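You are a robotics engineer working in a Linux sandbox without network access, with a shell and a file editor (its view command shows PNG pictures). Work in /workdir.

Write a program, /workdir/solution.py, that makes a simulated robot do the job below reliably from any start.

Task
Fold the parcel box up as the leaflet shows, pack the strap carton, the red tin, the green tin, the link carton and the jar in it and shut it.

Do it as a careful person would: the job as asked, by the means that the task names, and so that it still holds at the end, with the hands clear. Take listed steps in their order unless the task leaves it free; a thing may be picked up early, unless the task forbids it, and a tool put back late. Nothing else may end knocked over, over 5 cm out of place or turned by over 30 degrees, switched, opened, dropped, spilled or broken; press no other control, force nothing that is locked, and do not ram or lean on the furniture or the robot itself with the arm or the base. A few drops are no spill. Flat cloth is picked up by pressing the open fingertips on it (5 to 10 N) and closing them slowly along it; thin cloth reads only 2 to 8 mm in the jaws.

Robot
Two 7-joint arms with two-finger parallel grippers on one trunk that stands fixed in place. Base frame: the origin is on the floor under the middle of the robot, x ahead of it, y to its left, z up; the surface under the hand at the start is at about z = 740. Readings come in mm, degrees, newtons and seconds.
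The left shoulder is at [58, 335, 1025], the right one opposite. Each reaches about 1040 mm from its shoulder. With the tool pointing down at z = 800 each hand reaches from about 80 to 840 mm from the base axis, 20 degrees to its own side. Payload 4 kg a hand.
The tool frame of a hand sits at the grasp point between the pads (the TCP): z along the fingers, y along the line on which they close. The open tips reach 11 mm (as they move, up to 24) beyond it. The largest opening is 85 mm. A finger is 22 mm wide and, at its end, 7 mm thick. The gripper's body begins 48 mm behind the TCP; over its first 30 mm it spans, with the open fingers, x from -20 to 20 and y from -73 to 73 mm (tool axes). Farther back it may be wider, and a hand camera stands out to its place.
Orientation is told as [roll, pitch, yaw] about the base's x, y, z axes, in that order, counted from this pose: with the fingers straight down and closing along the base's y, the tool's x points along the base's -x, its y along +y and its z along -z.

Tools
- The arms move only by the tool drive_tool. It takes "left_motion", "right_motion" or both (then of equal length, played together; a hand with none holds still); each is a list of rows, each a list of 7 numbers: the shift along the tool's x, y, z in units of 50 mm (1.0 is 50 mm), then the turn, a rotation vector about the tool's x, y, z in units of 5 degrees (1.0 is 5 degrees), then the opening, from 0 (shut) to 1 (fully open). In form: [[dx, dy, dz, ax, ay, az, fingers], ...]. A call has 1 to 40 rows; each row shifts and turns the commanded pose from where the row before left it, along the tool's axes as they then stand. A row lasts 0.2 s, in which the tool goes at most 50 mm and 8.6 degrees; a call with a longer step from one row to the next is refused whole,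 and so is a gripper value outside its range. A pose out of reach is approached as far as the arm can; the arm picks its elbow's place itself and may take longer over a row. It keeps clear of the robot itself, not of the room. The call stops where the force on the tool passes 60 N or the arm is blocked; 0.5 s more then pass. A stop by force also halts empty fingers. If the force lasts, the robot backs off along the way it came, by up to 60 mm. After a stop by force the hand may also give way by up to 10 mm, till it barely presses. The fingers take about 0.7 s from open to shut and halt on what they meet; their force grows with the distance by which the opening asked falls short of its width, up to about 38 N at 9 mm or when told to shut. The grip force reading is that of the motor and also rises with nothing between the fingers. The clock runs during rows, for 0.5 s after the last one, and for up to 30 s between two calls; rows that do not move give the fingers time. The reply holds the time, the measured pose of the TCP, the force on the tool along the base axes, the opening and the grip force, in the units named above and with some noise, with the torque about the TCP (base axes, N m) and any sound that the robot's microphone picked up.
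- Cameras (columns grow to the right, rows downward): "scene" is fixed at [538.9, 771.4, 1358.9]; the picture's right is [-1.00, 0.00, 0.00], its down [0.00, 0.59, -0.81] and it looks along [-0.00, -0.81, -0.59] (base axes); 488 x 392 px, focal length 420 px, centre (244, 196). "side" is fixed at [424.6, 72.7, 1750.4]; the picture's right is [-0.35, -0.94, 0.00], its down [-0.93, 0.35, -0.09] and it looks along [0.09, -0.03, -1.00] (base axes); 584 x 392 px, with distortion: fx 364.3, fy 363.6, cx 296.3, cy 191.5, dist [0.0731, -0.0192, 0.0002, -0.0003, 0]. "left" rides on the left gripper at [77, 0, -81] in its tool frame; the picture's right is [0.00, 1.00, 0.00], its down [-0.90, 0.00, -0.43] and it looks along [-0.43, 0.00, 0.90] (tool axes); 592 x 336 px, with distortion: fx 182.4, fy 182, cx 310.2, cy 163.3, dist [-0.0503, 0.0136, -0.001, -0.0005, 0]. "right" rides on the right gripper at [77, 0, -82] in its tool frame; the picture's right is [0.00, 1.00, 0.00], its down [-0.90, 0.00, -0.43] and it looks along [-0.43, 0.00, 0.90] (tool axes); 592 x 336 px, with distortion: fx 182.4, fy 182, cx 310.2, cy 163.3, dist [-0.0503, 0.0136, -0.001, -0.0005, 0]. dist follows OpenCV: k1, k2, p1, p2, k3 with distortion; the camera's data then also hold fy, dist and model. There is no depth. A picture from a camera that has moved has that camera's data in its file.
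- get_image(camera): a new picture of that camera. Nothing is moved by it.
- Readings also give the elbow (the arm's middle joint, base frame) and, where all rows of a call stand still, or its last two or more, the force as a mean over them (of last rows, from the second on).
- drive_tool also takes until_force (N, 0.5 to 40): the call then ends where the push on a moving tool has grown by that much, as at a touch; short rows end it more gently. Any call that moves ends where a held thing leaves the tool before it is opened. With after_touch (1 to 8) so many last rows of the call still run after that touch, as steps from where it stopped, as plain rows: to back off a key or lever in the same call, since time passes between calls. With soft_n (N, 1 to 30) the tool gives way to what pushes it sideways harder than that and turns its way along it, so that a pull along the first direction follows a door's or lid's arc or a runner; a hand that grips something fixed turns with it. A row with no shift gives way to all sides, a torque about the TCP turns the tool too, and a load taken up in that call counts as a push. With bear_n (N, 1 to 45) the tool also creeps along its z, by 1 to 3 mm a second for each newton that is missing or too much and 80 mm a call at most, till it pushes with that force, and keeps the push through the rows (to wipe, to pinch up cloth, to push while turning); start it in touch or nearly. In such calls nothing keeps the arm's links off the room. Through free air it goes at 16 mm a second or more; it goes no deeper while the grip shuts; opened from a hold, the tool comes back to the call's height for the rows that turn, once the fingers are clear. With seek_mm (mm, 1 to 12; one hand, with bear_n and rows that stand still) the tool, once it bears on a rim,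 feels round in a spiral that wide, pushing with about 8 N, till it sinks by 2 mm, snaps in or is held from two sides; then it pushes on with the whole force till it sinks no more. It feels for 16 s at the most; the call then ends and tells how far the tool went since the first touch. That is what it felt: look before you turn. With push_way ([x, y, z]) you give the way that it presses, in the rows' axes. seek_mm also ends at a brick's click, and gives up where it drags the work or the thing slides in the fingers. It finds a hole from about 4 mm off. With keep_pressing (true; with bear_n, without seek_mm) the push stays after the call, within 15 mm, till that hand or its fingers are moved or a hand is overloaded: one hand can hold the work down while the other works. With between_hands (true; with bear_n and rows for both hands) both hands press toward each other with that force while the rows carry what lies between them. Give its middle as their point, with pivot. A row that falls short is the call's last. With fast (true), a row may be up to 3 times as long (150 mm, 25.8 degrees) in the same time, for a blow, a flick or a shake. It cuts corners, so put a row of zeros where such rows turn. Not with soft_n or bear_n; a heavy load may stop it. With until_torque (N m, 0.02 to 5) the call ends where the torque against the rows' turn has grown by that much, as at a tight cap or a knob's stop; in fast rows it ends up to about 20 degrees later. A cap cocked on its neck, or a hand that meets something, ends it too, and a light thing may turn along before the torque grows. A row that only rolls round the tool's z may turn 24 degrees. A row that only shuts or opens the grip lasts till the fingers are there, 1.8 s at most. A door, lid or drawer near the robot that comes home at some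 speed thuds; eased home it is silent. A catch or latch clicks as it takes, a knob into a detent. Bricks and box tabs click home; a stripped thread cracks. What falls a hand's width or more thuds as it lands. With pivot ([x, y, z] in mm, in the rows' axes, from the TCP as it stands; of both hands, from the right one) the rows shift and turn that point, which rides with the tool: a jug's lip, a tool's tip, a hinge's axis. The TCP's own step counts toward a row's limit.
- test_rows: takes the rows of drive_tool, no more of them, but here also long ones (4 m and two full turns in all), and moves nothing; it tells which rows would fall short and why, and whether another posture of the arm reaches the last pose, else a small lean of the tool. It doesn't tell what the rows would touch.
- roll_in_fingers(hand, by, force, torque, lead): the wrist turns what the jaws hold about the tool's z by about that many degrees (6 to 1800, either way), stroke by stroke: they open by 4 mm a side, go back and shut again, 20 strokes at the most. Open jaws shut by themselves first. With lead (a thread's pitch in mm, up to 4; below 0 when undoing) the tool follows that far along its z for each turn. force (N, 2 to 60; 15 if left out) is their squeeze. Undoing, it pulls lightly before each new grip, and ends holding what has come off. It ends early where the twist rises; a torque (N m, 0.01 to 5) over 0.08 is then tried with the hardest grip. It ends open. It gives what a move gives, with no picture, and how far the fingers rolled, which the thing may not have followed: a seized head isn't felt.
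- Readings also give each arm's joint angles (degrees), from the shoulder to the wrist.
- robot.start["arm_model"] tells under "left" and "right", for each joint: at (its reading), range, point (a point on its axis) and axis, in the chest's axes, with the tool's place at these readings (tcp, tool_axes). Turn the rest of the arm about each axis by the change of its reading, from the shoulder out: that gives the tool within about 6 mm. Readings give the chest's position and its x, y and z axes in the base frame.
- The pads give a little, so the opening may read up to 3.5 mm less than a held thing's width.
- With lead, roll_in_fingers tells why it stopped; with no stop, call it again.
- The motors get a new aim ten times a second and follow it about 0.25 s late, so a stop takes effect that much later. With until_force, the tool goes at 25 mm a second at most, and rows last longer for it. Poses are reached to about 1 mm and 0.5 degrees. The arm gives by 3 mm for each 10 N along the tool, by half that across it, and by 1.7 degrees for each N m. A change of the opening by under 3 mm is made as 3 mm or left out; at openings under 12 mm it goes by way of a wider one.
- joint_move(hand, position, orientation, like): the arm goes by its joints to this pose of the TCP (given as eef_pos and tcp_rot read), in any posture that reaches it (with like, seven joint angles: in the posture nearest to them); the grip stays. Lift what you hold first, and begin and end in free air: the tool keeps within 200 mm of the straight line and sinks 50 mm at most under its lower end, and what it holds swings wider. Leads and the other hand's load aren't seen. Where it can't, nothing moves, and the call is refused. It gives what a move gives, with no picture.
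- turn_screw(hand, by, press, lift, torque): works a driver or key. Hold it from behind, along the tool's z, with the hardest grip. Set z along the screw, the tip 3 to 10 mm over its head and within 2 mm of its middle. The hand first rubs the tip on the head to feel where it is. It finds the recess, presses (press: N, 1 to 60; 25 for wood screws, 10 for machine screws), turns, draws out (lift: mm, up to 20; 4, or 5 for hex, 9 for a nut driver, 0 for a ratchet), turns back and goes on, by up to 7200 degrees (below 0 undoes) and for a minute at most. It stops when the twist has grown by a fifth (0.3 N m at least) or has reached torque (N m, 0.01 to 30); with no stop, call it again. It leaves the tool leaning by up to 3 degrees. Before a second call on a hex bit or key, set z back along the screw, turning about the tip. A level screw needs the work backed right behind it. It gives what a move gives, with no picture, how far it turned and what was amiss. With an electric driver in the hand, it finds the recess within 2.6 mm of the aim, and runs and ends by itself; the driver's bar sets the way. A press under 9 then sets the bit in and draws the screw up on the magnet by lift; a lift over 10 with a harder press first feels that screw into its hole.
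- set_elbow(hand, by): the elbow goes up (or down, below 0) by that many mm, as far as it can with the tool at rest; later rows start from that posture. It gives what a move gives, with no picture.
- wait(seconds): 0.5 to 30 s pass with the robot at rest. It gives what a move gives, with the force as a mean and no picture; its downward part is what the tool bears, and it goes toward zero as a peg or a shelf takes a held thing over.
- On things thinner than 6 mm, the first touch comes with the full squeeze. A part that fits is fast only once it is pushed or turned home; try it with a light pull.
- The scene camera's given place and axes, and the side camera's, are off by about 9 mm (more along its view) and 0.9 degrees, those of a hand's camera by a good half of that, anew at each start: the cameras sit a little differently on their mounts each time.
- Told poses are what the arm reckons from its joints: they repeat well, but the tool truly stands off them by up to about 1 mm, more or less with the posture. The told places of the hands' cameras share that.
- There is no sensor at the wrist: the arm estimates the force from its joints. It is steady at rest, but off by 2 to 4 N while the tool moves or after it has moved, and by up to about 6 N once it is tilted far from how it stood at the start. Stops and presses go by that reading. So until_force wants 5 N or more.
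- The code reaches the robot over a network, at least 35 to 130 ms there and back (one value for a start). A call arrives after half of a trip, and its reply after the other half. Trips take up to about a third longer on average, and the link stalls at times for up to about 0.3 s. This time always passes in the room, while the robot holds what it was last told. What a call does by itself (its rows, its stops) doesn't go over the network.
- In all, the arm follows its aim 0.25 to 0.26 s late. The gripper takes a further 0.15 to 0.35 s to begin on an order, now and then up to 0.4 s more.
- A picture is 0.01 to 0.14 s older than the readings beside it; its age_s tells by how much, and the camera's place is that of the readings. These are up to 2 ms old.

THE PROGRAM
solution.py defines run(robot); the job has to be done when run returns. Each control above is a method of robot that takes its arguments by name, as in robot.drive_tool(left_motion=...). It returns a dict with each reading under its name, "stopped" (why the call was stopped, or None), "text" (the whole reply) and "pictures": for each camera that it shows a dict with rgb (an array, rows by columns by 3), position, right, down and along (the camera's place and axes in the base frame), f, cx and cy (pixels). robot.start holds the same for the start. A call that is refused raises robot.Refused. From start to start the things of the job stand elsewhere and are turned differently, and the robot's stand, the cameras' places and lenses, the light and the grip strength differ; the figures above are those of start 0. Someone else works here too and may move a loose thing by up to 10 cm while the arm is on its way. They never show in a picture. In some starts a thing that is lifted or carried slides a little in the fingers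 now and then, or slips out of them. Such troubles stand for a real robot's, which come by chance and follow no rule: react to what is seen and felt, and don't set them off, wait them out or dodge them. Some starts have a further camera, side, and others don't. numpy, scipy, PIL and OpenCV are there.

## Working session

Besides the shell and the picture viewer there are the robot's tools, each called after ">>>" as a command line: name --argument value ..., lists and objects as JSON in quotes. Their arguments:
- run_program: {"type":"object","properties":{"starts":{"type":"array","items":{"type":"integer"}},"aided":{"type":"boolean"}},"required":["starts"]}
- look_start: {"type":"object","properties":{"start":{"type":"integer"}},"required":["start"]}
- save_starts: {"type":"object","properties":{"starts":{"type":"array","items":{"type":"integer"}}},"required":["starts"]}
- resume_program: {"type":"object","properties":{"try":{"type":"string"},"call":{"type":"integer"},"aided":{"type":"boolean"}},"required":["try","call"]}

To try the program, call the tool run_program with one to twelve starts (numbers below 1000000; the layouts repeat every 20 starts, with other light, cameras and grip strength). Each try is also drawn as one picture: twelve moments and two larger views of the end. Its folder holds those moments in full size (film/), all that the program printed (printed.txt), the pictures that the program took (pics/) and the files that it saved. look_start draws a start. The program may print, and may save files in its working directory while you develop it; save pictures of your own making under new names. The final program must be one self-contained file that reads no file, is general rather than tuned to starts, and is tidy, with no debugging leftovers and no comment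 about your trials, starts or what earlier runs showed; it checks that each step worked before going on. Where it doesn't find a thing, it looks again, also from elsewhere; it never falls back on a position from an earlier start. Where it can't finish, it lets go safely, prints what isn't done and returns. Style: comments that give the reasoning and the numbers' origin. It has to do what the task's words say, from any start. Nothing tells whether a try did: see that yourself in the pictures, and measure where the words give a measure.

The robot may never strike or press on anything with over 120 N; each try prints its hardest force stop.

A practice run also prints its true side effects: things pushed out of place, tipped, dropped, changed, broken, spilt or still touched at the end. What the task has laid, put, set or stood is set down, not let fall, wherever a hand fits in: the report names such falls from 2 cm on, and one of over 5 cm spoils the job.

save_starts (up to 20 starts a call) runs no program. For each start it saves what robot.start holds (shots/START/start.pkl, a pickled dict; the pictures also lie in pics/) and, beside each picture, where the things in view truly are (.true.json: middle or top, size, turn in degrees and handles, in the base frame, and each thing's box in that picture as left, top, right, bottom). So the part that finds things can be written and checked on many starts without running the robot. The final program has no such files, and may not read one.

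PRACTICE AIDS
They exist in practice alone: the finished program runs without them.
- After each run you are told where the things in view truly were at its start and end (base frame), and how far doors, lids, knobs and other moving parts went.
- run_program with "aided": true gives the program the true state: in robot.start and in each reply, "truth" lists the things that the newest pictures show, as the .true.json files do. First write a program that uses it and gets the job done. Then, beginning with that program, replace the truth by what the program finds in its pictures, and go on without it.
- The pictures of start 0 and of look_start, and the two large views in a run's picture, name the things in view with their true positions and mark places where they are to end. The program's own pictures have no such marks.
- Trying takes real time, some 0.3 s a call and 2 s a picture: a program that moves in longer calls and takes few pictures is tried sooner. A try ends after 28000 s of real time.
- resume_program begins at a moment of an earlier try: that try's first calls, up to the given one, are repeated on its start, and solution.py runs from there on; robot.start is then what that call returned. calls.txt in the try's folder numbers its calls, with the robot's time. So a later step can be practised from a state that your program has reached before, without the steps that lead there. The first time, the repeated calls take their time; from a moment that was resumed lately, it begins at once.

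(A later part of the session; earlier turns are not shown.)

```bash
cd /workdir; sed -n 1,520p solution.py
```

```text
"""Fold the parcel box, pack the five things and shut the lid.

One hand holds the light card down while the other bends a panel with its shut fingertips.
The hand cameras are calibrated on the flat blank; after that a model of the card, fitted to
its outline against the table, tells where the box is and how far each crease stands.
Units: mm, degrees, newtons.
"""
import re
from contextlib import suppress
from functools import partial
from itertools import product

import cv2
import numpy as np
from scipy.ndimage import binary_fill_holes, map_coordinates
from scipy.spatial.transform import Rotation

X, Y, Z = np.eye(3)
HANDS = ("left", "right")
OTHER = {"left": "right", "right": "left"}
SIGN = {"left": 1, "right": -1}          # the sign of y on a hand's own side


class Hitch(Exception):
    """A step did not go as it should."""


def sind(a):
    return np.sin(np.radians(a))


def cosd(a):
    return np.cos(np.radians(a))


def wrap(a):
    return (a + 180.0) % 360.0 - 180.0


def heading(v):
    return float(np.degrees(np.arctan2(v[1], v[0])))


def level(a):
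    """The horizontal unit vector of a heading."""
    return np.array([cosd(a), sind(a), 0.0])


def turned(axis, a):
    return Rotation.from_rotvec(np.radians(a) * np.asarray(axis, float)).as_matrix()


# ---------------------------------------------------------------------------------------------
# The card. Box frame: origin under the middle of the base, x along the long side, y toward the
# lid. The figures are the blank's cutting pattern, as measured in hand camera pictures.
# ---------------------------------------------------------------------------------------------
CARD = 3.0                               # thickness; the creases lie at half of it
WALL = 43.0                              # from crease to edge or crease, for all four walls
SIDE_X, EAR_Y, BASE_Y = 106.5, 65.7, 69.0
WING_X, FLAP_Y, TUCK = 102.0, 240.0, 35.0    # TUCK: the depth of the wings and the flap
LID = FLAP_Y - BASE_Y - WALL
FRONT_EDGE = -159.7


def _pattern():
    """name: (parent, a point of its crease, the way from the crease to its edge, outline)."""
    def whole(half):
        return half + [(-x, y) for x, y in half[::-1]]
    cut = {
        # The base has an angle only while the box is tipped onto its back wall.
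        "base": (None, (0, BASE_Y), (0, -1), whole([(SIDE_X, -BASE_Y), (SIDE_X, BASE_Y)])),
        "front": ("base", (0, -BASE_Y), (0, -1), whole([(108, -112), (108, -BASE_Y)])),
        "top": ("front", (0, -112), (0, -1), whole([(104, -119), (104, -112)])),
        "inner": ("top", (0, -119), (0, -1), whole([(100.7, FRONT_EDGE), (103.7, -119)])),
        "back": ("base", (0, BASE_Y), (0, 1), whole([(SIDE_X, BASE_Y), (SIDE_X, 112)])),
        "lid": ("back", (0, 112), (0, 1), whole([(WING_X, 112), (WING_X, FLAP_Y)])),
        "flap": ("lid", (0, FLAP_Y), (0, 1), whole([(96.5, FLAP_Y), (85.5, 275.3)])),
    }
    for s in (-1, 1):
        for name, parent, crease, way, outline in (
            ("side", "base", (SIDE_X, 0), (1, 0), [(SIDE_X, -66), (149.5, -66), (149.5, 66), (SIDE_X, 66)]),
            ("front ear", ("side", s), (0, -EAR_Y), (0, -1),
             [(110, -66), (147.7, -66), (147.7, -100.5), (138, -120.8), (110, -120.8)]),
            ("back ear", ("side", s), (0, EAR_Y), (0, 1),
             [(110, 66), (147.7, 66), (147.7, 97), (137.5, 116.5), (110, 116.5)]),
            ("wing", "lid", (WING_X, 0), (1, 0),
             [(WING_X, 119), (108, 120.2), (113.8, 123.4), (123.3, 132.8), (130.5, 143.5), (137, 158),
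              (137, 221), (WING_X, 235)]),
            ("tab", "inner", (0, 0), (0, -1), [(41, FRONT_EDGE), (76, FRONT_EDGE), (76, -162.7), (41, -162.7)]),
        ):
            cut[name, s] = (parent, (s * crease[0], crease[1]), (s * way[0], way[1]),
                            [(s * x, y) for x, y in outline])
    return cut


PATTERN = _pattern()


def _rim():
    """Points every 5 mm along all outlines: their panel, place and the edge's direction."""
    panel, place, along = [], [], []
    for i, (_, _, _, outline) in enumerate(PATTERN.values()):
        for a, b in zip(np.array(outline, float), np.roll(outline, -1, 0)):
            length = np.linalg.norm(b - a)
            for t in np.arange(3.5, length - 3, 5.0):
                panel.append(i)
                place.append([*(a + (b - a) * t / length), 0])
                along.append([*(b - a) / length, 0])
    return np.array(panel), np.array(place), np.array(along)


RIM_PANEL, RIM_PLACE, RIM_ALONG = _rim()


class Box:
    """Where the card lies, and the angle of each crease (0 is flat, 90 is square)."""

    def __init__(self, origin, yaw, angles=()):
        self.origin, self.yaw, self.angles = np.array(origin, float), float(yaw), dict(angles)

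    def but(self, angles=(), shift=(0, 0), turn=0.0):
        return Box(self.origin + [*shift[:2], 0], self.yaw + turn, {**self.angles, **dict(angles)})

    def world(self, point):
        return self.origin + np.asarray(point, float) @ turned(Z, self.yaw).T

    def local(self, point):
        return (np.asarray(point, float) - self.origin) @ turned(Z, self.yaw)

    def panels(self):
        """For each panel the turn and shift that take its flat place to its true one."""
        placed = {None: (turned(Z, self.yaw), self.origin)}
        for name, (parent, crease, way, _) in PATTERN.items():
            R, t = placed[parent]
            # The three creases of the rolled front spring back about alike, so one angle serves them.
            if angle := self.angles.get("front" if name in ("top", "inner") else name):
                fold = turned((way[1], -way[0], 0), angle)
                pivot = np.array([*crease, CARD / 2])
                R, t = R @ fold, t + R @ (pivot - fold @ pivot)
            placed[name] = (R, t)
        return [placed[name] for name in PATTERN]

    def solids(self):
        """The corners of each panel, on both of its faces."""
        return [np.array([(x, y, z) for x, y in outline for z in (0, CARD)]) @ R.T + t
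                for (R, t), (_, _, _, outline) in zip(self.panels(), PATTERN.values())]

    def carry(self, panel, flat, shift=1):
        """Points of the flat blank, each on its panel, in the base frame (directions: shift=0)."""
        R, t = (np.array(part) for part in zip(*self.panels()))
        return np.einsum("nij,nj->ni", R[panel], flat) + shift * t[panel]


# ---------------------------------------------------------------------------------------------
# Pictures. Everything is compared on the table's plane: a picture is laid onto it, and a model
# is cast onto it from the camera's place like a shadow.
# ---------------------------------------------------------------------------------------------
class Grid:
    """A square of cells on the table; rows run along x and columns along y."""

    def __init__(self, centre, half, cell):
        self.cell, self.size = cell, int(2 * half / cell) + 1
        self.corner = np.array([centre[0] - half, centre[1] - half])
        self.z = centre[2]

    def points(self):
        steps = np.arange(self.size) * self.cell
        x, y = np.meshgrid(self.corner[0] + steps, self.corner[1] + steps, indexing="ij")
        return np.stack([x, y, np.full_like(x, self.z)], -1)

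    def place(self, row, column):
        return np.array([*(self.corner + self.cell * np.array([row, column])), self.z])

    def read(self, layer, points, outside=0.0):
        index = (np.asarray(points)[..., :2] - self.corner) / self.cell
        return map_coordinates(layer, np.moveaxis(index, -1, 0), order=1, cval=outside, output=float)

    def draw(self, shapes):
        """The union of the convex hulls of sets of points."""
        layer = np.zeros((self.size, self.size), np.uint8)
        for shape in shapes:
            corners = np.round((shape[:, 1::-1] - self.corner[::-1]) * 16 / self.cell).astype(np.int32)
            cv2.fillConvexPoly(layer, cv2.convexHull(corners), 1, shift=4)
        return layer


def cast(points, eye, z):
    """Where the rays from the eye through the points meet the plane at height z."""
    rays = points - eye
    return eye + rays * ((z - eye[2]) / np.minimum(rays[..., 2:], -1.0))


def peak(values, low, high):
    """The commonest value between two bounds."""
    counts, edges = np.histogram(values, np.arange(low, high, 0.02))
    return edges[np.argmax(np.convolve(counts, [1, 2, 3, 2, 1], "same"))] + 0.01


class View:
    """A picture and its camera. mount: how a hand's camera truly sits, as a shift and a turn."""

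    def __init__(self, picture, table, mount=None, edge=None, gap=0.0):
        self.told = np.array(picture["position"], float)
        self.told_axes = np.array([picture[k] for k in ("right", "down", "along")], float).T
        self.focal = np.array([picture["f"], picture.get("fy", picture["f"])], float)
        self.centre = np.array([picture["cx"], picture["cy"]], float)
        self.dist = np.array(picture.get("dist", np.zeros(5)), float)
        self.table, self.edge, self.mount = table, edge, np.zeros(6) if mount is None else mount
        rgb = np.asarray(picture["rgb"], np.float32) + 1
        gain = max(1.0, 65 / float(np.median(rgb)))  # a dark picture is turned up, and its grain smoothed
        # Colours as log ratios: a colour cast then only shifts them, and shade hardly does.
        red, green, blue = np.moveaxis(np.log(cv2.GaussianBlur(gain * rgb, (0, 0), 0.6 * gain ** 0.5) + 5), -1, 0)
        self.light = (red + green + blue) / 3
        warmth, tint = red - blue, green - (red + blue) / 2
        lit = self.light > np.log(45)
        # The table is the bluest large area, and the card is 0.6 to 1.1 warmer than that.
        bluest = np.percentile(warmth[lit], 2)
        cool = peak(warmth[lit], bluest - 0.05, bluest + 0.2)
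        on_table = lit & (np.abs(warmth - cool) < 0.08)
        span = peak(warmth[lit] - cool, 0.52, 1.3) if np.mean(warmth[lit] > cool + 0.52) > 0.03 else 0.68
        self.warmth = (warmth - cool) / span        # table 0, white and grey about 0.4, card 1
        self.tint = (tint - np.median(tint[on_table])) / span
        self.light -= np.median(self.light[on_table])
        if mount is not None:
            # Each finger, 114 mm from the lens, fills half a wedge at the bottom of a hand's picture.
            down, across = (np.indices(red.shape).T - self.centre[::-1]).T / self.focal[0]
            beyond = np.abs(across) - gap / 2 / 114
            self.warmth[(down > 0.1 + 0.6 * np.maximum(beyond - 0.1, 0)) & ((beyond > -0.04) | (down > 0.6))] = np.nan

    def camera(self, mount=None):
        mount = self.mount if mount is None else mount
        return self.told + self.told_axes @ mount[:3], self.told_axes @ turned(mount[3:], 1.0)

    @property
    def eye(self):
        return self.camera()[0]

    def pixels(self, points):
        eye, axes = self.camera()
        ray = (points - eye) @ axes
        x, y = np.moveaxis(ray[..., :2] / np.maximum(ray[..., 2:], 1e-3), -1, 0)
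        k1, k2, p1, p2, k3 = self.dist
        r = np.minimum(x * x + y * y, 5.0)          # the lens formula holds only about the picture
        gain = 1 + r * (k1 + r * (k2 + r * k3))
        bent = np.stack([x * gain + 2 * p1 * x * y + p2 * (r + 2 * x * x),
                         y * gain + p1 * (r + 2 * y * y) + 2 * p2 * x * y], -1)
        return np.clip(bent * self.focal + self.centre, -1e4, 1e4)

    def colours(self, points):
        """Warmth, tint and light at points of the room; NaN outside the picture."""
        uv = self.pixels(points).astype(np.float32)
        return [cv2.remap(layer.astype(np.float32), uv[..., 0], uv[..., 1], cv2.INTER_LINEAR,
                          borderValue=np.nan) for layer in (self.warmth, self.tint, self.light)]

    def kinds(self, points):
        """Two masks: where card shows, and where bare table does. Dark things are neither."""
        warmth, tint, light = self.colours(points)
        card = (warmth > 0.68) & (warmth < 2.1) & (np.abs(tint) < 0.3) & (light > -1.1)
        if self.edge is not None:                    # the floor has nearly the card's colour
            card &= points[..., 0] > self.edge(points[..., 1])
        bare = (warmth < 0.24) & (np.abs(tint) < 0.14) & (light > -0.8) & (light < 0.6)
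        return card, bare

    def evidence(self, grid):
        card, bare = self.kinds(grid.points())
        return card.astype(np.float32) - bare

    def shadow(self, solids, grid):
        eye = self.eye
        return grid.draw([cast(solid, eye, grid.z) for solid in solids])


def search(views, box, yaws, half):
    """The best place for the box's outline within a square, over a list of turns."""
    area, best = Grid(box.origin, half + 320, 4.0), (-np.inf, box)
    stamp = Grid(box.origin, 320, 4.0)
    seen = [view.evidence(area) for view in views]
    for turn in yaws:
        solids = box.but(turn=turn).solids()
        score = 0
        for view, evidence in zip(views, seen):
            inside = view.shadow(solids, stamp)
            # Card inside the outline counts, and so does bare table in a band around it.
            band = cv2.dilate(inside, np.ones((9, 9), np.uint8))
            score = score + cv2.matchTemplate(evidence, 2.0 * inside.astype(np.float32) - band, cv2.TM_CCORR)
        cell = np.unravel_index(np.argmax(score), score.shape)
        if score[cell] > best[0]:
            best = (score[cell], box.but(shift=np.array(cell) * 4.0 - half, turn=turn))
    return best[1]


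def scan(views, box, name, angles):
    """The box with that angle of one crease which explains the pictures best.

    Where they tell nothing, the angle that was expected wins: each degree off it costs half a cell.
    """
    grid = Grid(box.world((0, 55, 0)), 330, 1.5)
    seen = [view.evidence(grid) for view in views]
    tries = [box.but({name: float(a)}) for a in angles]
    scores = [sum((evidence * view.shadow(solids, grid)).sum() for view, evidence in zip(views, seen))
              for solids in (option.solids() for option in tries)]
    return tries[int(np.argmax(scores - 0.5 * np.abs(angles - box.angles.get(name, 0))))]


def edge_matches(view, box):
    """Pairs the box's outline with the card's edge in a picture.

    Gives the panels and flat places of the outline's points, the outward normals, the rays (in
    the camera's axes) on which the edge was seen, the size of a pixel there, and how many points
    had a clear view but no edge.
    """
    eye, axes = view.camera()
    grid = Grid(box.world((0, 55, 0)), 400, 1.0)
    inside = view.shadow(box.solids(), grid)
    low, high = (cast(box.carry(RIM_PANEL, RIM_PLACE + Z * z), eye, grid.z) for z in (0, CARD))
    along = cast(box.carry(RIM_PANEL, RIM_PLACE + RIM_ALONG), eye, grid.z) - low
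    normal = np.cross(along, Z) / np.maximum(np.linalg.norm(along, axis=1, keepdims=True), 1e-6)
    normal *= np.where(grid.read(inside, low + 5 * normal) > grid.read(inside, low - 5 * normal), -1, 1)[:, None]
    upper = np.sum((high - low) * normal, 1) > 0
    point = np.where(upper[:, None], high, low)
    keep = np.linalg.norm(along, axis=1) > 0.5
    for offset, wanted in ((-8, 1), (-3, 1), (2, 0), (5, 0), (9, 0)):
        keep &= np.abs(grid.read(inside, point + offset * normal) - wanted) < 0.3
    pixel = 1 / np.maximum(np.linalg.norm(view.pixels(point + normal) - view.pixels(point), axis=1), 1e-3)
    index = np.flatnonzero(keep & (pixel < 4))
    if not len(index):
        return None
    offsets = np.linspace(-10, 10, 41)
    across = point[index, None] + offsets[:, None] * normal[index, None]
    card, bare = view.kinds(across)
    warmth = np.nan_to_num(view.colours(across)[0])
    clear = (card | bare).sum(1) > 41 - 8 * pixel[index] - 3
    found = clear & card[:, :4].all(1) & bare[:, -4:].all(1)
    missed = int(np.sum(clear & ((card.sum(1) > 32) | (bare.sum(1) > 32)) & ~found))
    step = np.clip(np.argmax(warmth < 0.5, 1), 1, None)
    before, after = (warmth[np.arange(len(index)), k] for k in (step - 1, step))
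    offset = offsets[step - 1] + 0.5 * (before - 0.5) / np.maximum(before - after, 1e-6)
    index, offset = index[found], offset[found]
    rays = (point[index] + offset[:, None] * normal[index] - eye) @ axes
    flat = RIM_PLACE[index] + Z * CARD * upper[index, None]
    return RIM_PANEL[index], flat, normal[index], rays, pixel[index], missed


def fit(views, box, slack=(), calibrate=False):
    """Fits the box's outline to the card's edges. Gives the box and the share of edge that agrees.

    slack names the creases that may move, each with how far (a standard deviation). With
    calibrate the views' mounts are fitted too, in place.
    """
    slack = dict(slack)
    mounts = list({id(view.mount): view.mount for view in views}.values()) if calibrate else []
    # The mounts are told to about 5 mm and 0.5 degrees.
    spread = np.array([30, 30, 10, *slack.values(), *[5, 5, 5, 0.5, 0.5, 0.5] * len(mounts)], float)
    guess = np.concatenate([np.zeros(3 + len(slack)), *mounts])

    def unpack(v):
        angles = {name: box.angles.get(name, 0) + d for name, d in zip(slack, v[3:])}
        return box.but(angles, v[:2], v[2]), dict(zip(map(id, mounts), v[3 + len(slack):].reshape(-1, 6)))

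    def errors(v, pairs):
        model, sits = unpack(v)
        parts = []
        for view, (panel, flat, normal, rays, pixel, _) in pairs:
            eye, axes = view.camera(sits.get(id(view.mount)))
            gap = cast(eye + rays @ axes.T, eye, view.table) - cast(model.carry(panel, flat), eye, view.table)
            parts.append(np.sum(gap * normal, 1) / pixel)
        return np.concatenate(parts)

    for width in (3.0, 1.5, 0.8, 0.6):              # pixels; errors beyond it count less and less
        pairs = [(view, match) for view in views if (match := edge_matches(view, unpack(guess)[0]))]
        if sum(len(match[0]) for _, match in pairs) < 30:
            return box, 0.0
        for _ in range(2):
            error = errors(guess, pairs)
            slope = np.stack([(errors(guess + 0.01 * d, pairs) - error) / 0.01 for d in np.eye(len(guess))], 1)
            weighted = slope.T / (1 + (error / width) ** 2)
            guess = guess - np.linalg.solve(weighted @ slope + np.diag(spread ** -2),
                                            weighted @ error + guess / spread ** 2)
        for mount in mounts:
            mount[:] = unpack(guess)[1][id(mount)]
    error = errors(guess, pairs)
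    return unpack(guess)[0], np.sum(np.abs(error) < 1.5) / (len(error) + sum(match[5] for _, match in pairs))


# ---------------------------------------------------------------------------------------------
# The arms.
# ---------------------------------------------------------------------------------------------
DOWN = np.diag([-1.0, 1.0, -1.0])        # the tool's axes at roll, pitch and yaw 0
STROKE = 85.3                            # the jaws' largest opening
CAMERA_OUT, CAMERA_UP = 77.0, 105.0      # the hand camera, from the shut fingertips
WRIST = 309.5                            # from the TCP back to the wrist, by the arm model
NEAREST, FARTHEST = 262.0, 712.0         # shoulder to wrist; the elbow's ends are at 243 and 735


def tip_length(gap):
    """How far the fingertips lie beyond the TCP: they swing on links, from 24 mm shut to 11 open."""
    return 24.1 - 0.535 * (65.9 - np.sqrt(66.6 ** 2 - (9.6 + gap / 2) ** 2))


class Pose:
    """A hand by the middle of its fingertips, the heading of its camera, its lean and its gap.

    lean is a horizontal vector: the way in which the tool's top leans, and by how many degrees.
    """

    def __init__(self, tip, camera, lean=(0, 0, 0), gap=0.0):
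        self.tip, self.camera, self.gap = np.array(tip, float), float(camera), float(gap)
        self.lean = np.array([lean[0], lean[1], 0.0])
        self.axes = turned(np.cross(Z, self.lean), 1.0) @ turned(Z, camera + 180) @ DOWN
        self.tcp = self.tip - self.axes[:, 2] * tip_length(self.gap)

    @classmethod
    def of(cls, tcp, axes, gap):
        up = -axes[:, 2]
        lean = level(heading(up)) * np.degrees(np.arccos(np.clip(up[2], -1, 1)))
        camera = heading(turned(np.cross(Z, lean), -1.0) @ axes[:, 0])
        return cls(tcp - up * tip_length(gap), camera, lean, gap)

    def but(self, shift=(0, 0, 0), z=None, **changes):
        tip = self.tip + shift
        if z is not None:
            tip[2] = z
        return Pose(**{"tip": tip, "camera": self.camera, "lean": self.lean, "gap": self.gap, **changes})

    def opened(self, gap):
        """The same place of the hand, with another gap."""
        return Pose.of(self.tcp, self.axes, gap)

    @property
    def wrist(self):
        return self.tcp - self.axes[:, 2] * WRIST


class Rig:
    """Turns way points into rows. It keeps the commanded poses, since rows count from those."""

    def __init__(self, robot):
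        self.robot, self.last, self.clicks = robot, robot.start, 0
        chest, axes = np.array(self.last["chest position"]), np.array(self.last["chest axes"])
        self.shoulder = {h: chest + np.array(self.last["arm_model"][h]["point"][1]) @ axes for h in HANDS}
        self.aim = {h: self.pose(h, min(self.gap(h), STROKE)) for h in HANDS}

    def gap(self, hand):
        return max(float(self.last[hand + "_finger_gap"]), 0.0)

    def pose(self, hand, gap=None):
        """The measured pose, with the tips where they are at the given gap (else the one asked)."""
        axes = Rotation.from_euler("xyz", self.last[hand + "_tcp_rot"], degrees=True).as_matrix() @ DOWN
        return Pose.of(np.array(self.last[hand + "_eef_pos"], float), axes, self.aim[hand].gap if gap is None else gap)

    def lag(self, hand):
        """How far the hand stands off its commanded pose: a finer sense of touch than the force."""
        return self.pose(hand).tip - self.aim[hand].tip

    def force(self, hand):
        return np.array(self.last.get(hand + "_mean force", self.last[hand + "_ft_force"]), float)

    def span(self, hand, pose):
        return float(np.linalg.norm(pose.wrist - self.shoulder[hand]))

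    def in_reach(self, hand, pose):
        """The pose, moved level toward the shoulder or away from it if the elbow's range asks for that."""
        outward = level(heading(pose.wrist - self.shoulder[hand]))
        for _ in range(150):
            span = self.span(hand, pose)
            if NEAREST <= span <= FARTHEST:
                break
            pose = pose.but(np.sign(NEAREST - span) * 3 * outward)
        return pose

    def drift(self, hand):
        """How far the elbow is beside the line from shoulder to wrist, and the first joint turned off it.

        Left alone, both grow with the hand's turns, till the elbow meets a wall or the joint its end.
        """
        arm = heading(self.aim[hand].wrist - self.shoulder[hand])
        aside = (np.array(self.last[hand + "_elbow"]) - self.shoulder[hand]) @ level(arm + 90)
        return abs(aside), abs(self.last[hand + "_joint angles"][0] + SIGN[hand] * arm)

    def repose(self, hand, pose):
        """Takes a hand to a pose by its joints, with the elbow up. The tool may swing out, so it needs room."""
        arm = heading(pose.wrist - self.shoulder[hand])
        self.last = self.robot.joint_move(
            hand=hand, position=pose.tcp.tolist(),
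            orientation=Rotation.from_matrix(pose.axes @ DOWN).as_euler("xyz", degrees=True).tolist(),
            like=[-SIGN[hand] * arm, 15, 0, 105, 0, 60, -SIGN[hand] * wrap(pose.camera - arm)])
        self.aim[hand] = self.pose(hand)

    def undo_drift(self, hand):
        aside, twist = self.drift(hand)
        if aside > 60 or twist > 45:
            self.repose(hand, self.aim[hand])

    def wait(self, seconds):
        self.last = self.robot.wait(seconds=seconds)

    def move(self, hand, *way, step=40.0, still=0, laden=False, **options):
        """Takes a hand through way points, in rows of at most step mm and 8 degrees.

        A stop or a pose out of reach raises Hitch, except for a stop that the options ask for.
        """
        rows, ends, now = [], [], self.aim[hand]
        for goal in way:
            turn = Rotation.from_matrix(now.axes.T @ goal.axes).as_rotvec(degrees=True)
            count = int(max(np.linalg.norm(goal.tcp - now.tcp) / step, np.linalg.norm(turn) / 8)) + 1
            for k in range(count):
                shift = (goal.tcp - now.tcp) @ now.axes @ turned(turn, k / count) / count
                rows.append([*map(float, shift / 50), *map(float, turn / count / 5),
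                             float(np.clip(goal.gap / STROKE, 0, 1))])
            ends.append(len(rows))
            now = goal
        rows += [[0.0] * 6 + rows[-1][6:]] * still
        other = OTHER[hand]
        for first in range(0, len(rows), 40):
            part, holding, push = rows[first:first + 40], self.aim[other], np.linalg.norm(self.force(other))
            self.last = self.robot.drive_tool(**{hand + "_motion": part}, **options)
            text = self.last["text"]
            self.clicks += text.count("click")
            stop = self.last["stopped"] or ("out of reach" in text and "a pose is out of reach")
            if not stop:
```

>>> run_program --starts '[116,117,118,119,120,121,123,124,125,126,127,128]'

```text
start 116: the program ran to its end; ended at 2313 s after 964 calls; force stops 1, the hardest at 60 N; side effects: none; picture: runs/149_start116/film.png
truly, at the start (base frame, mm): parcel box middle [396.0, -111.0, 741.0], turned -93.0 degrees; strap carton middle [593.0, 120.0, 749.0], turned -16.0 degrees; parcel box inside top [398.0, -111.0, 743.0], turned -93.0 degrees; red tin middle [323.0, 144.0, 752.0], turned -86.0 degrees; green tin middle [393.0, -338.0, 752.0], turned 118.0 degrees; link carton middle [449.0, -463.0, 749.0], turned -152.0 degrees; jar middle [320.0, -365.0, 754.0], turned -18.0 degrees; parcel box left side middle [402.0, 17.0, 741.0], turned to 0.0 degrees (shut 90.0, open 0.0); parcel box left front ear middle [309.0, 21.0, 741.0], turned to -0.0 degrees (shut 90.0, open 0.0); parcel box left back ear middle [492.0, 13.0, 741.0], turned to 0.0 degrees (shut 90.0, open 0.0); parcel box front wall middle [305.0, -107.0, 741.0], turned to -0.0 degrees (shut 90.0, open 0.0); parcel box wall top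 middle [281.0, -106.0, 741.0], turned to -0.0 degrees (shut 90.0, open 0.0); parcel box inner wall middle [256.0, -105.0, 741.0], turned to -0.0 degrees (shut 90.0, open 0.0); parcel box back wall middle [487.0, -115.0, 741.0], turned to -0.0 degrees (shut 90.0, open 0.0); parcel box left lid wing middle [580.0, -1.0, 741.0], turned to 0.0 degrees (shut 90.0, open 0.0); parcel box lid middle [572.0, -119.0, 741.0], turned to -0.0 degrees (shut 90.0, open 0.0)
truly, at the end (base frame, mm): parcel box middle [416.0, -92.0, 741.0], turned -94.0 degrees; strap carton middle [633.0, 86.0, 754.0], turned -23.0 degrees; parcel box inside top [418.0, -92.0, 743.0], turned -94.0 degrees; red tin middle [323.0, 144.0, 752.0], turned -86.0 degrees; green tin middle [393.0, -338.0, 752.0], turned 118.0 degrees; link carton middle [449.0, -463.0, 749.0], turned -152.0 degrees; jar middle [320.0, -365.0, 754.0], turned -18.0 degrees; tail strap middle [377.0, 361.0, 759.0], turned -90.0 degrees; sanding block middle [360.0, 490.0, 751.0], turned -10.0 degrees; buckle strap middle [333.0, 363.0, 759.0], turned -90.0 degrees; strap rest middle [355.0, 360.0, 748.0], turned -90.0 degrees; deep steel case middle [472.0, 550.0, 768.0], turned -90.0 degrees; dish middle [480.0, 325.0, 747.0], turned -90.0 degrees; watch leaflet middle [654.0, 530.0, 873.0], turned -90.0 degrees; parcel box right side middle [409.0, -198.0, 763.0], turned to 90.1 degrees (shut 90.0, open 0.0); parcel box right lid wing middle [549.0, -201.0, 827.0], turned to 93.8 degrees (shut 90.0, open 0.0)
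truly, parts that move: parcel box left side turns from 90 (shut) to 0 (open) degrees: 0 at the start, 0 to 146.6 on the way, 89.1 at the end; parcel box left front ear turns from 90 (shut) to 0 (open) degrees: -0 at the start, -27.9 to 142.9 on the way, 89.5 at the end; parcel box left back ear turns from 90 (shut) to 0 (open) degrees: 0 at the start, -27.9 to 143.8 on the way, 85 at the end; parcel box front wall turns from 90 (shut) to 0 (open) degrees: -0 at the start, -0 to 90.9 on the way, 89.3 at the end; parcel box wall top turns from 90 (shut) to 0 (open) degrees: -0 at the start, -0 to 98.5 on the way, 90.5 at the end; parcel box inner wall turns from 90 (shut) to 0 (open) degrees: -0 at the start, -1.4 to 108.9 on the way, 88.5 at the end; parcel box back wall turns from 90 (shut) to 0 (open) degrees: -0 at the start, -0.1 to 90.6 on the way, 42.5 at the end; parcel box left lid wing turns from 90 (shut) to 0 (open) degrees: 0 at the start, 0 to 160.1 on the way, 94.3 at the end
folding a wing: stopped in row 5 (left hand): the force on the tool passed its limit at 60 N (the readings are from after the stop); the commanded pose is now the measured one
packing the strap carton: it was not found
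packing the strap carton: it was not found
packing the strap carton: it was not found
packing the strap carton: it was not found
packing the strap carton: it was not found
packing the strap carton: it was not found
packing the strap carton: it was not found
packing the strap carton: it was not found
packing the strap carton: it was not found
packing the strap carton: it was not found
packing the strap carton: it was not found
packing the strap carton: it was not found
Gave up: packing the strap carton did not work. Not done: packing and shutting it.

start 117: the program ran to its end; ended at 1347 s after 569 calls; force stops 0; side effects: none; picture: runs/149_start117/film.png
truly, at the start (base frame, mm): parcel box middle [428.0, 11.0, 741.0], turned -94.0 degrees; strap carton middle [389.0, 269.0, 749.0], turned -45.0 degrees; parcel box inside top [430.0, 10.0, 743.0], turned -94.0 degrees; red tin middle [250.0, 263.0, 752.0], turned -135.0 degrees; green tin middle [291.0, -189.0, 752.0], turned 27.0 degrees; link carton middle [473.0, -269.0, 749.0], turned -45.0 degrees; jar middle [443.0, -204.0, 754.0], turned -139.0 degrees; parcel box right back ear middle [510.0, -123.0, 741.0], turned to 0.0 degrees (shut 90.0, open 0.0); parcel box right lid wing middle [599.0, -119.0, 741.0], turned to 0.0 degrees (shut 90.0, open 0.0); parcel box right side middle [420.0, -117.0, 741.0], turned to 0.0 degrees (shut 90.0, open 0.0); parcel box left back ear middle [526.0, 132.0, 741.0], turned to 0.0 degrees (shut 90.0, open 0.0); parcel box left side middle [436.0, 138.0, 741.0], turned to 0.0 degrees (shut 90.0, open 0.0); parcel box left lid wing middle [614.0, 117.0, 741.0], turned to 0.0 degrees (shut 90.0, open 0.0); parcel box right front ear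 middle [327.0, -111.0, 741.0], turned to -0.0 degrees (shut 90.0, open 0.0); parcel box left front ear middle [344.0, 144.0, 741.0], turned to -0.0 degrees (shut 90.0, open 0.0); parcel box back wall middle [519.0, 5.0, 741.0], turned to -0.0 degrees (shut 90.0, open 0.0)
truly, at the end (base frame, mm): parcel box middle [419.0, -9.0, 741.0], turned -92.0 degrees; strap carton middle [396.0, 32.0, 752.0], turned -92.0 degrees; parcel box inside top [421.0, -9.0, 743.0], turned -92.0 degrees; red tin middle [446.0, 41.0, 755.0], turned -88.0 degrees; green tin middle [443.0, -60.0, 755.0], turned -5.0 degrees; link carton middle [390.0, -60.0, 752.0], turned -2.0 degrees; jar middle [451.0, -8.0, 757.0], turned -52.0 degrees; tail strap middle [327.0, 511.0, 759.0], turned -90.0 degrees; dish middle [430.0, 475.0, 747.0], turned -90.0 degrees; buckle strap middle [283.0, 513.0, 759.0], turned -90.0 degrees; strap rest middle [305.0, 510.0, 748.0], turned -90.0 degrees; sanding block middle [310.0, 640.0, 751.0], turned -10.0 degrees; deep steel case middle [422.0, 700.0, 768.0], turned -90.0 degrees; watch leaflet middle [604.0, 680.0, 873.0], turned -90.0 degrees; parcel box right side middle [416.0, -116.0, 763.0], turned to 90.1 degrees (shut 90.0, open 0.0); parcel box right lid wing middle [422.0, -110.0, 765.0], turned to 93.4 degrees (shut 90.0, open 0.0)
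truly, parts that move: parcel box right back ear turns from 90 (shut) to 0 (open) degrees: 0 at the start, -34.4 to 144.5 on the way, 89.4 at the end; parcel box right lid wing turns from 90 (shut) to 0 (open) degrees: 0 at the start, 0 to 160.5 on the way, 93.4 at the end; parcel box right side turns from 90 (shut) to 0 (open) degrees: 0 at the start, 0 to 148.1 on the way, 90.1 at the end; parcel box left back ear turns from 90 (shut) to 0 (open) degrees: 0 at the start, -44.1 to 143.5 on the way, 89.3 at the end; parcel box left side turns from 90 (shut) to 0 (open) degrees: 0 at the start, 0 to 150.6 on the way, 89.7 at the end; parcel box left lid wing turns from 90 (shut) to 0 (open) degrees: 0 at the start, 0 to 160.3 on the way, 93.1 at the end; parcel box right front ear turns from 90 (shut) to 0 (open) degrees: -0 at the start, -34.4 to 143.2 on the way, 89.5 at the end; parcel box left front ear turns from 90 (shut) to 0 (open) degrees: -0 at the start, -44.2 to 143.1 on the way, 89.5 at the end
packing the red tin: the fingers missed it

start 118: the program ran to its end; ended at 1396 s after 576 calls; force stops 0; side effects: none; picture: runs/149_start118/film.png
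truly, at the start (base frame, mm): parcel box middle [413.0, 12.0, 741.0], turned -94.0 degrees; strap carton middle [520.0, 236.0, 749.0], turned 150.0 degrees; parcel box inside top [415.0, 12.0, 743.0], turned -94.0 degrees; red tin middle [411.0, 252.0, 752.0], turned 150.0 degrees; green tin middle [400.0, -180.0, 752.0], turned -93.0 degrees; link carton middle [390.0, -287.0, 749.0], turned -56.0 degrees; jar middle [548.0, -195.0, 754.0], turned 113.0 degrees; parcel box left side middle [423.0, 140.0, 741.0], turned to 0.0 degrees (shut 90.0, open 0.0); parcel box right back ear middle [493.0, -123.0, 741.0], turned to 0.0 degrees (shut 90.0, open 0.0); parcel box left back ear middle [513.0, 132.0, 741.0], turned to 0.0 degrees (shut 90.0, open 0.0); parcel box right side middle [404.0, -116.0, 741.0], turned to 0.0 degrees (shut 90.0, open 0.0); parcel box left front ear middle [331.0, 147.0, 741.0], turned to -0.0 degrees (shut 90.0, open 0.0); parcel box right lid wing middle [583.0, -120.0, 741.0], turned to 0.0 degrees (shut 90.0, open 0.0); parcel box back wall middle [504.0, 5.0, 741.0], turned to -0.0 degrees (shut 90.0, open 0.0); parcel box left lid wing middle [601.0, 116.0, 741.0], turned to 0.0 degrees (shut 90.0, open 0.0); parcel box front wall middle [323.0, 19.0, 741.0], turned to -0.0 degrees (shut 90.0, open 0.0)
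truly, at the end (base frame, mm): parcel box middle [414.0, 9.0, 741.0], turned -88.0 degrees; strap carton middle [389.0, 45.0, 752.0], turned 93.0 degrees; parcel box inside top [415.0, 9.0, 743.0], turned -88.0 degrees; red tin middle [438.0, 60.0, 755.0], turned 167.0 degrees; green tin middle [440.0, -40.0, 755.0], turned -120.0 degrees; link carton middle [387.0, -43.0, 752.0], turned 2.0 degrees; jar middle [446.0, 8.0, 757.0], turned -167.0 degrees; tail strap middle [377.0, 511.0, 759.0], turned -90.0 degrees; buckle strap middle [333.0, 513.0, 759.0], turned -90.0 degrees; strap rest middle [355.0, 510.0, 748.0], turned -90.0 degrees; dish middle [480.0, 475.0, 747.0], turned -90.0 degrees; sanding block middle [360.0, 640.0, 751.0], turned -10.0 degrees; deep steel case middle [472.0, 700.0, 768.0], turned -90.0 degrees; watch leaflet middle [653.0, 680.0, 873.0], turned -90.0 degrees; parcel box left side middle [409.0, 115.0, 763.0], turned to 90.1 degrees (shut 90.0, open 0.0); parcel box left lid wing middle [414.0, 111.0, 765.0], turned to 92.1 degrees (shut 90.0, open 0.0)
truly, parts that move: parcel box left side turns from 90 (shut) to 0 (open) degrees: 0 at the start, 0 to 147.2 on the way, 90.1 at the end; parcel box right back ear turns from 90 (shut) to 0 (open) degrees: 0 at the start, -52.8 to 145.6 on the way, 89.4 at the end; parcel box left back ear turns from 90 (shut) to 0 (open) degrees: 0 at the start, -30.3 to 143.8 on the way, 89.4 at the end; parcel box right side turns from 90 (shut) to 0 (open) degrees: 0 at the start, 0 to 152.9 on the way, 90 at the end; parcel box left front ear turns from 90 (shut) to 0 (open) degrees: -0 at the start, -30.3 to 142.6 on the way, 89.5 at the end; parcel box right lid wing turns from 90 (shut)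 to 0 (open) degrees: 0 at the start, 0 to 159.3 on the way, 92.3 at the end; parcel box back wall turns from 90 (shut) to 0 (open) degrees: -0 at the start, -0.3 to 90.6 on the way, 87.3 at the end; parcel box left lid wing turns from 90 (shut) to 0 (open) degrees: 0 at the start, 0 to 158.8 on the way, 92.1 at the end
packing the jar: stopped in row 4 (right hand): the held thing left the tool; the commanded pose is now the measured one

start 119: the program ran to its end; ended at 1269 s after 540 calls; force stops 0; side effects: none; picture: runs/149_start119/film.png
truly, at the start (base frame, mm): parcel box middle [435.0, -126.0, 741.0], turned -79.0 degrees; strap carton middle [691.0, 123.0, 749.0], turned 96.0 degrees; parcel box inside top [437.0, -125.0, 743.0], turned -79.0 degrees; red tin middle [548.0, 149.0, 752.0], turned 99.0 degrees; green tin middle [593.0, -340.0, 752.0], turned 118.0 degrees; link carton middle [448.0, -445.0, 749.0], turned -126.0 degrees; jar middle [512.0, -373.0, 754.0], turned 35.0 degrees; parcel box left back ear middle [500.0, 17.0, 741.0], turned to 0.0 degrees (shut 90.0, open 0.0); parcel box left lid wing middle [589.0, 23.0, 741.0], turned to 0.0 degrees (shut 90.0, open 0.0); parcel box left side middle [412.0, 0.0, 741.0], turned to 0.0 degrees (shut 90.0, open 0.0); parcel box lid middle [608.0, -93.0, 741.0], turned to -0.0 degrees (shut 90.0, open 0.0); parcel box back wall middle [524.0, -109.0, 741.0], turned to -0.0 degrees (shut 90.0, open 0.0); parcel box lid flap middle [688.0, -78.0, 741.0], turned to 0.0 degrees (shut 90.0, open 0.0); parcel box left front ear middle [320.0, -17.0, 741.0], turned to -0.0 degrees (shut 90.0, open 0.0); dish middle [530.0, 325.0, 747.0], turned -90.0 degrees; parcel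 box right side middle [459.0, -252.0, 741.0], turned to 0.0 degrees (shut 90.0, open 0.0)
truly, at the end (base frame, mm): parcel box middle [414.0, -60.0, 741.0], turned -93.0 degrees; strap carton middle [394.0, -20.0, 752.0], turned 88.0 degrees; parcel box inside top [416.0, -60.0, 743.0], turned -93.0 degrees; red tin middle [441.0, -12.0, 755.0], turned 97.0 degrees; green tin middle [437.0, -111.0, 755.0], turned 115.0 degrees; link carton middle [382.0, -112.0, 752.0], turned 178.0 degrees; jar middle [449.0, -63.0, 757.0], turned 122.0 degrees; buckle strap middle [383.0, 363.0, 759.0], turned -90.0 degrees; sanding block middle [410.0, 490.0, 751.0], turned -10.0 degrees; tail strap middle [427.0, 361.0, 759.0], turned -90.0 degrees; strap rest middle [405.0, 360.0, 748.0], turned -90.0 degrees; dish middle [530.0, 325.0, 747.0], turned -90.0 degrees; parcel box right side middle [410.0, -166.0, 763.0], turned to 89.9 degrees (shut 90.0, open 0.0); parcel box right lid wing middle [415.0, -161.0, 765.0], turned to 92.6 degrees (shut 90.0, open 0.0); watch leaflet middle [704.0, 530.0, 873.0], turned -90.0 degrees; parcel box right front ear middle [345.0, -136.0, 763.0], turned to 89.5 degrees (shut 90.0, open 0.0)
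truly, parts that move: parcel box left back ear turns from 90 (shut) to 0 (open) degrees: 0 at the start, -43 to 143.1 on the way, 89.3 at the end; parcel box left lid wing turns from 90 (shut) to 0 (open) degrees: 0 at the start, 0 to 157.2 on the way, 91.3 at the end; parcel box left side turns from 90 (shut) to 0 (open) degrees: 0 at the start, 0 to 150.3 on the way, 89.8 at the end; parcel box lid turns from 90 (shut) to 0 (open) degrees: -0 at the start, -0.1 to 95.7 on the way, 95.7 at the end; parcel box back wall turns from 90 (shut) to 0 (open) degrees: -0 at the start, -0.1 to 90.6 on the way, 50.3 at the end; parcel box lid flap turns from 90 (shut) to 0 (open) degrees: 0 at the start, 0 to 112.8 on the way, 83.8 at the end; parcel box left front ear turns from 90 (shut) to 0 (open) degrees: -0 at the start, -43.1 to 142.9 on the way, 89.5 at the end; parcel box right side turns from 90 (shut) to 0 (open) degrees: 0 at the start, 0 to 148.8 on the way, 89.9 at the end

start 120: the program ran to its end; ended at 1288 s after 539 calls; force stops 0; side effects: none; picture: runs/149_start120/film.png
truly, at the start (base frame, mm): parcel box middle [448.0, 89.0, 741.0], turned -125.0 degrees; strap carton middle [559.0, 292.0, 749.0], turned -64.0 degrees; parcel box inside top [450.0, 88.0, 743.0], turned -125.0 degrees; red tin middle [723.0, 311.0, 752.0], turned -42.0 degrees; green tin middle [434.0, -157.0, 752.0], turned 77.0 degrees; link carton middle [637.0, -208.0, 749.0], turned -95.0 degrees; jar middle [734.0, -154.0, 754.0], turned 5.0 degrees; parcel box left front ear middle [444.0, 247.0, 741.0], turned to -0.0 degrees (shut 90.0, open 0.0); parcel box left side middle [521.0, 194.0, 741.0], turned to 0.0 degrees (shut 90.0,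 open 0.0); parcel box right lid wing middle [529.0, -110.0, 741.0], turned to 0.0 degrees (shut 90.0, open 0.0); parcel box front wall middle [373.0, 140.0, 741.0], turned to -0.0 degrees (shut 90.0, open 0.0); parcel box wall top middle [353.0, 154.0, 741.0], turned to -0.0 degrees (shut 90.0, open 0.0); parcel box inner wall middle [333.0, 168.0, 741.0], turned to -0.0 degrees (shut 90.0, open 0.0); parcel box left back ear middle [595.0, 143.0, 741.0], turned to 0.0 degrees (shut 90.0, open 0.0); parcel box right back ear middle [450.0, -68.0, 741.0], turned to 0.0 degrees (shut 90.0, open 0.0); dish middle [530.0, 475.0, 747.0], turned -90.0 degrees
truly, at the end (base frame, mm): parcel box middle [422.0, 18.0, 741.0], turned -89.0 degrees; strap carton middle [398.0, 58.0, 752.0], turned -90.0 degrees; parcel box inside top [424.0, 18.0, 743.0], turned -89.0 degrees; red tin middle [446.0, 68.0, 755.0], turned -42.0 degrees; green tin middle [446.0, -32.0, 755.0], turned 46.0 degrees; link carton middle [393.0, -37.0, 752.0], turned -179.0 degrees; jar middle [455.0, 16.0, 757.0], turned 111.0 degrees; buckle strap middle [383.0, 513.0, 759.0], turned -90.0 degrees; tail strap middle [427.0, 511.0, 759.0], turned -90.0 degrees; strap rest middle [405.0, 510.0, 748.0], turned -90.0 degrees; dish middle [530.0, 475.0, 747.0], turned -90.0 degrees; sanding block middle [410.0, 640.0, 751.0], turned -10.0 degrees; deep steel case middle [522.0, 700.0, 768.0], turned -90.0 degrees; parcel box left side middle [421.0, 124.0, 763.0], turned to 89.6 degrees (shut 90.0, open 0.0); parcel box left lid wing middle [426.0, 119.0, 766.0], turned to 91.2 degrees (shut 90.0, open 0.0); parcel box left front ear middle [355.0, 97.0, 763.0], turned to 89.5 degrees (shut 90.0,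 open 0.0)
truly, parts that move: parcel box left front ear turns from 90 (shut) to 0 (open) degrees: -0 at the start, -27.9 to 141 on the way, 89.5 at the end; parcel box left side turns from 90 (shut) to 0 (open) degrees: 0 at the start, 0 to 146.5 on the way, 89.6 at the end; parcel box right lid wing turns from 90 (shut) to 0 (open) degrees: 0 at the start, 0 to 156.7 on the way, 90.6 at the end; parcel box front wall turns from 90 (shut) to 0 (open) degrees: -0 at the start, -0.1 to 91.3 on the way, 89.3 at the end; parcel box wall top turns from 90 (shut) to 0 (open) degrees: -0 at the start, -0 to 98 on the way, 89.8 at the end; parcel box inner wall turns from 90 (shut) to 0 (open) degrees: -0 at the start, -0 to 108.5 on the way, 89.3 at the end; parcel box left back ear turns from 90 (shut) to 0 (open) degrees: 0 at the start, -27.9 to 142.2 on the way, 89.3 at the end; parcel box right back ear turns from 90 (shut) to 0 (open) degrees: 0 at the start, -31.1 to 145.2 on the way, 89.3 at the end

start 121: the program ran to its end; ended at 1309 s after 535 calls; force stops 0; side effects: none; picture: runs/149_start121/film.png
truly, at the start (base frame, mm): parcel box middle [499.0, -126.0, 741.0], turned 68.0 degrees; strap carton middle [643.0, 75.0, 749.0], turned 33.0 degrees; parcel box inside top [497.0, -125.0, 743.0], turned 68.0 degrees; red tin middle [400.0, 125.0, 752.0], turned 15.0 degrees; green tin middle [313.0, -398.0, 752.0], turned -61.0 degrees; link carton middle [452.0, -329.0, 749.0], turned 171.0 degrees; jar middle [335.0, -295.0, 754.0], turned 106.0 degrees; parcel box left front ear middle [537.0, -279.0, 741.0], turned to -0.0 degrees (shut 90.0, open 0.0); parcel box left side middle [451.0, -244.0, 741.0], turned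 to 0.0 degrees (shut 90.0, open 0.0); parcel box left back ear middle [367.0, -210.0, 741.0], turned to 0.0 degrees (shut 90.0, open 0.0); parcel box front wall middle [583.0, -160.0, 741.0], turned to -0.0 degrees (shut 90.0, open 0.0); parcel box wall top middle [606.0, -169.0, 741.0], turned to -0.0 degrees (shut 90.0, open 0.0); parcel box inner wall middle [628.0, -178.0, 741.0], turned to 0.0 degrees (shut 90.0, open 0.0); parcel box right side middle [547.0, -7.0, 741.0], turned to 0.0 degrees (shut 90.0, open 0.0); parcel box right back ear middle [463.0, 27.0, 741.0], turned to 0.0 degrees (shut 90.0, open 0.0); parcel box right front ear middle [633.0, -42.0, 741.0], turned to -0.0 degrees (shut 90.0, open 0.0)
truly, at the end (base frame, mm): parcel box middle [569.0, -96.0, 741.0], turned 89.0 degrees; strap carton middle [593.0, -140.0, 752.0], turned -90.0 degrees; parcel box inside top [567.0, -96.0, 743.0], turned 89.0 degrees; red tin middle [546.0, -145.0, 755.0], turned 44.0 degrees; green tin middle [543.0, -46.0, 755.0], turned -46.0 degrees; link carton middle [597.0, -46.0, 752.0], turned 179.0 degrees; jar middle [536.0, -97.0, 757.0], turned -179.0 degrees; tail strap middle [377.0, 361.0, 759.0], turned -90.0 degrees; sanding block middle [360.0, 490.0, 751.0], turned -10.0 degrees; buckle strap middle [333.0, 363.0, 759.0], turned -90.0 degrees; strap rest middle [355.0, 360.0, 748.0], turned -90.0 degrees; dish middle [480.0, 325.0, 747.0], turned -90.0 degrees; watch leaflet middle [653.0, 530.0, 873.0], turned -90.0 degrees; parcel box left back ear middle [502.0, -177.0, 763.0], turned to 89.3 degrees (shut 90.0, open 0.0); parcel box left side middle [568.0, -202.0, 763.0], turned to 89.8 degrees (shut 90.0, open 0.0); parcel box left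 lid wing middle [563.0, -196.0, 765.0], turned to 95.3 degrees (shut 90.0, open 0.0)
truly, parts that move: parcel box left front ear turns from 90 (shut) to 0 (open) degrees: -0 at the start, -35.8 to 145 on the way, 89.5 at the end; parcel box left side turns from 90 (shut) to 0 (open) degrees: 0 at the start, 0 to 148.5 on the way, 89.8 at the end; parcel box left back ear turns from 90 (shut) to 0 (open) degrees: 0 at the start, -35.8 to 143.9 on the way, 89.3 at the end; parcel box front wall turns from 90 (shut) to 0 (open) degrees: -0 at the start, -0.1 to 90.8 on the way, 89.3 at the end; parcel box wall top turns from 90 (shut) to 0 (open) degrees: -0 at the start, -0 to 98.3 on the way, 90.8 at the end; parcel box inner wall turns from 90 (shut) to 0 (open) degrees: 0 at the start, 0 to 109.2 on the way, 88.3 at the end; parcel box right side turns from 90 (shut) to 0 (open) degrees: 0 at the start, 0 to 146.3 on the way, 89.7 at the end; parcel box right back ear turns from 90 (shut) to 0 (open) degrees: 0 at the start, -27.9 to 142.5 on the way, 89.3 at the end

start 123: the program ran to its end; ended at 1319 s after 560 calls; force stops 0; side effects: none; picture: runs/149_start123/film.png
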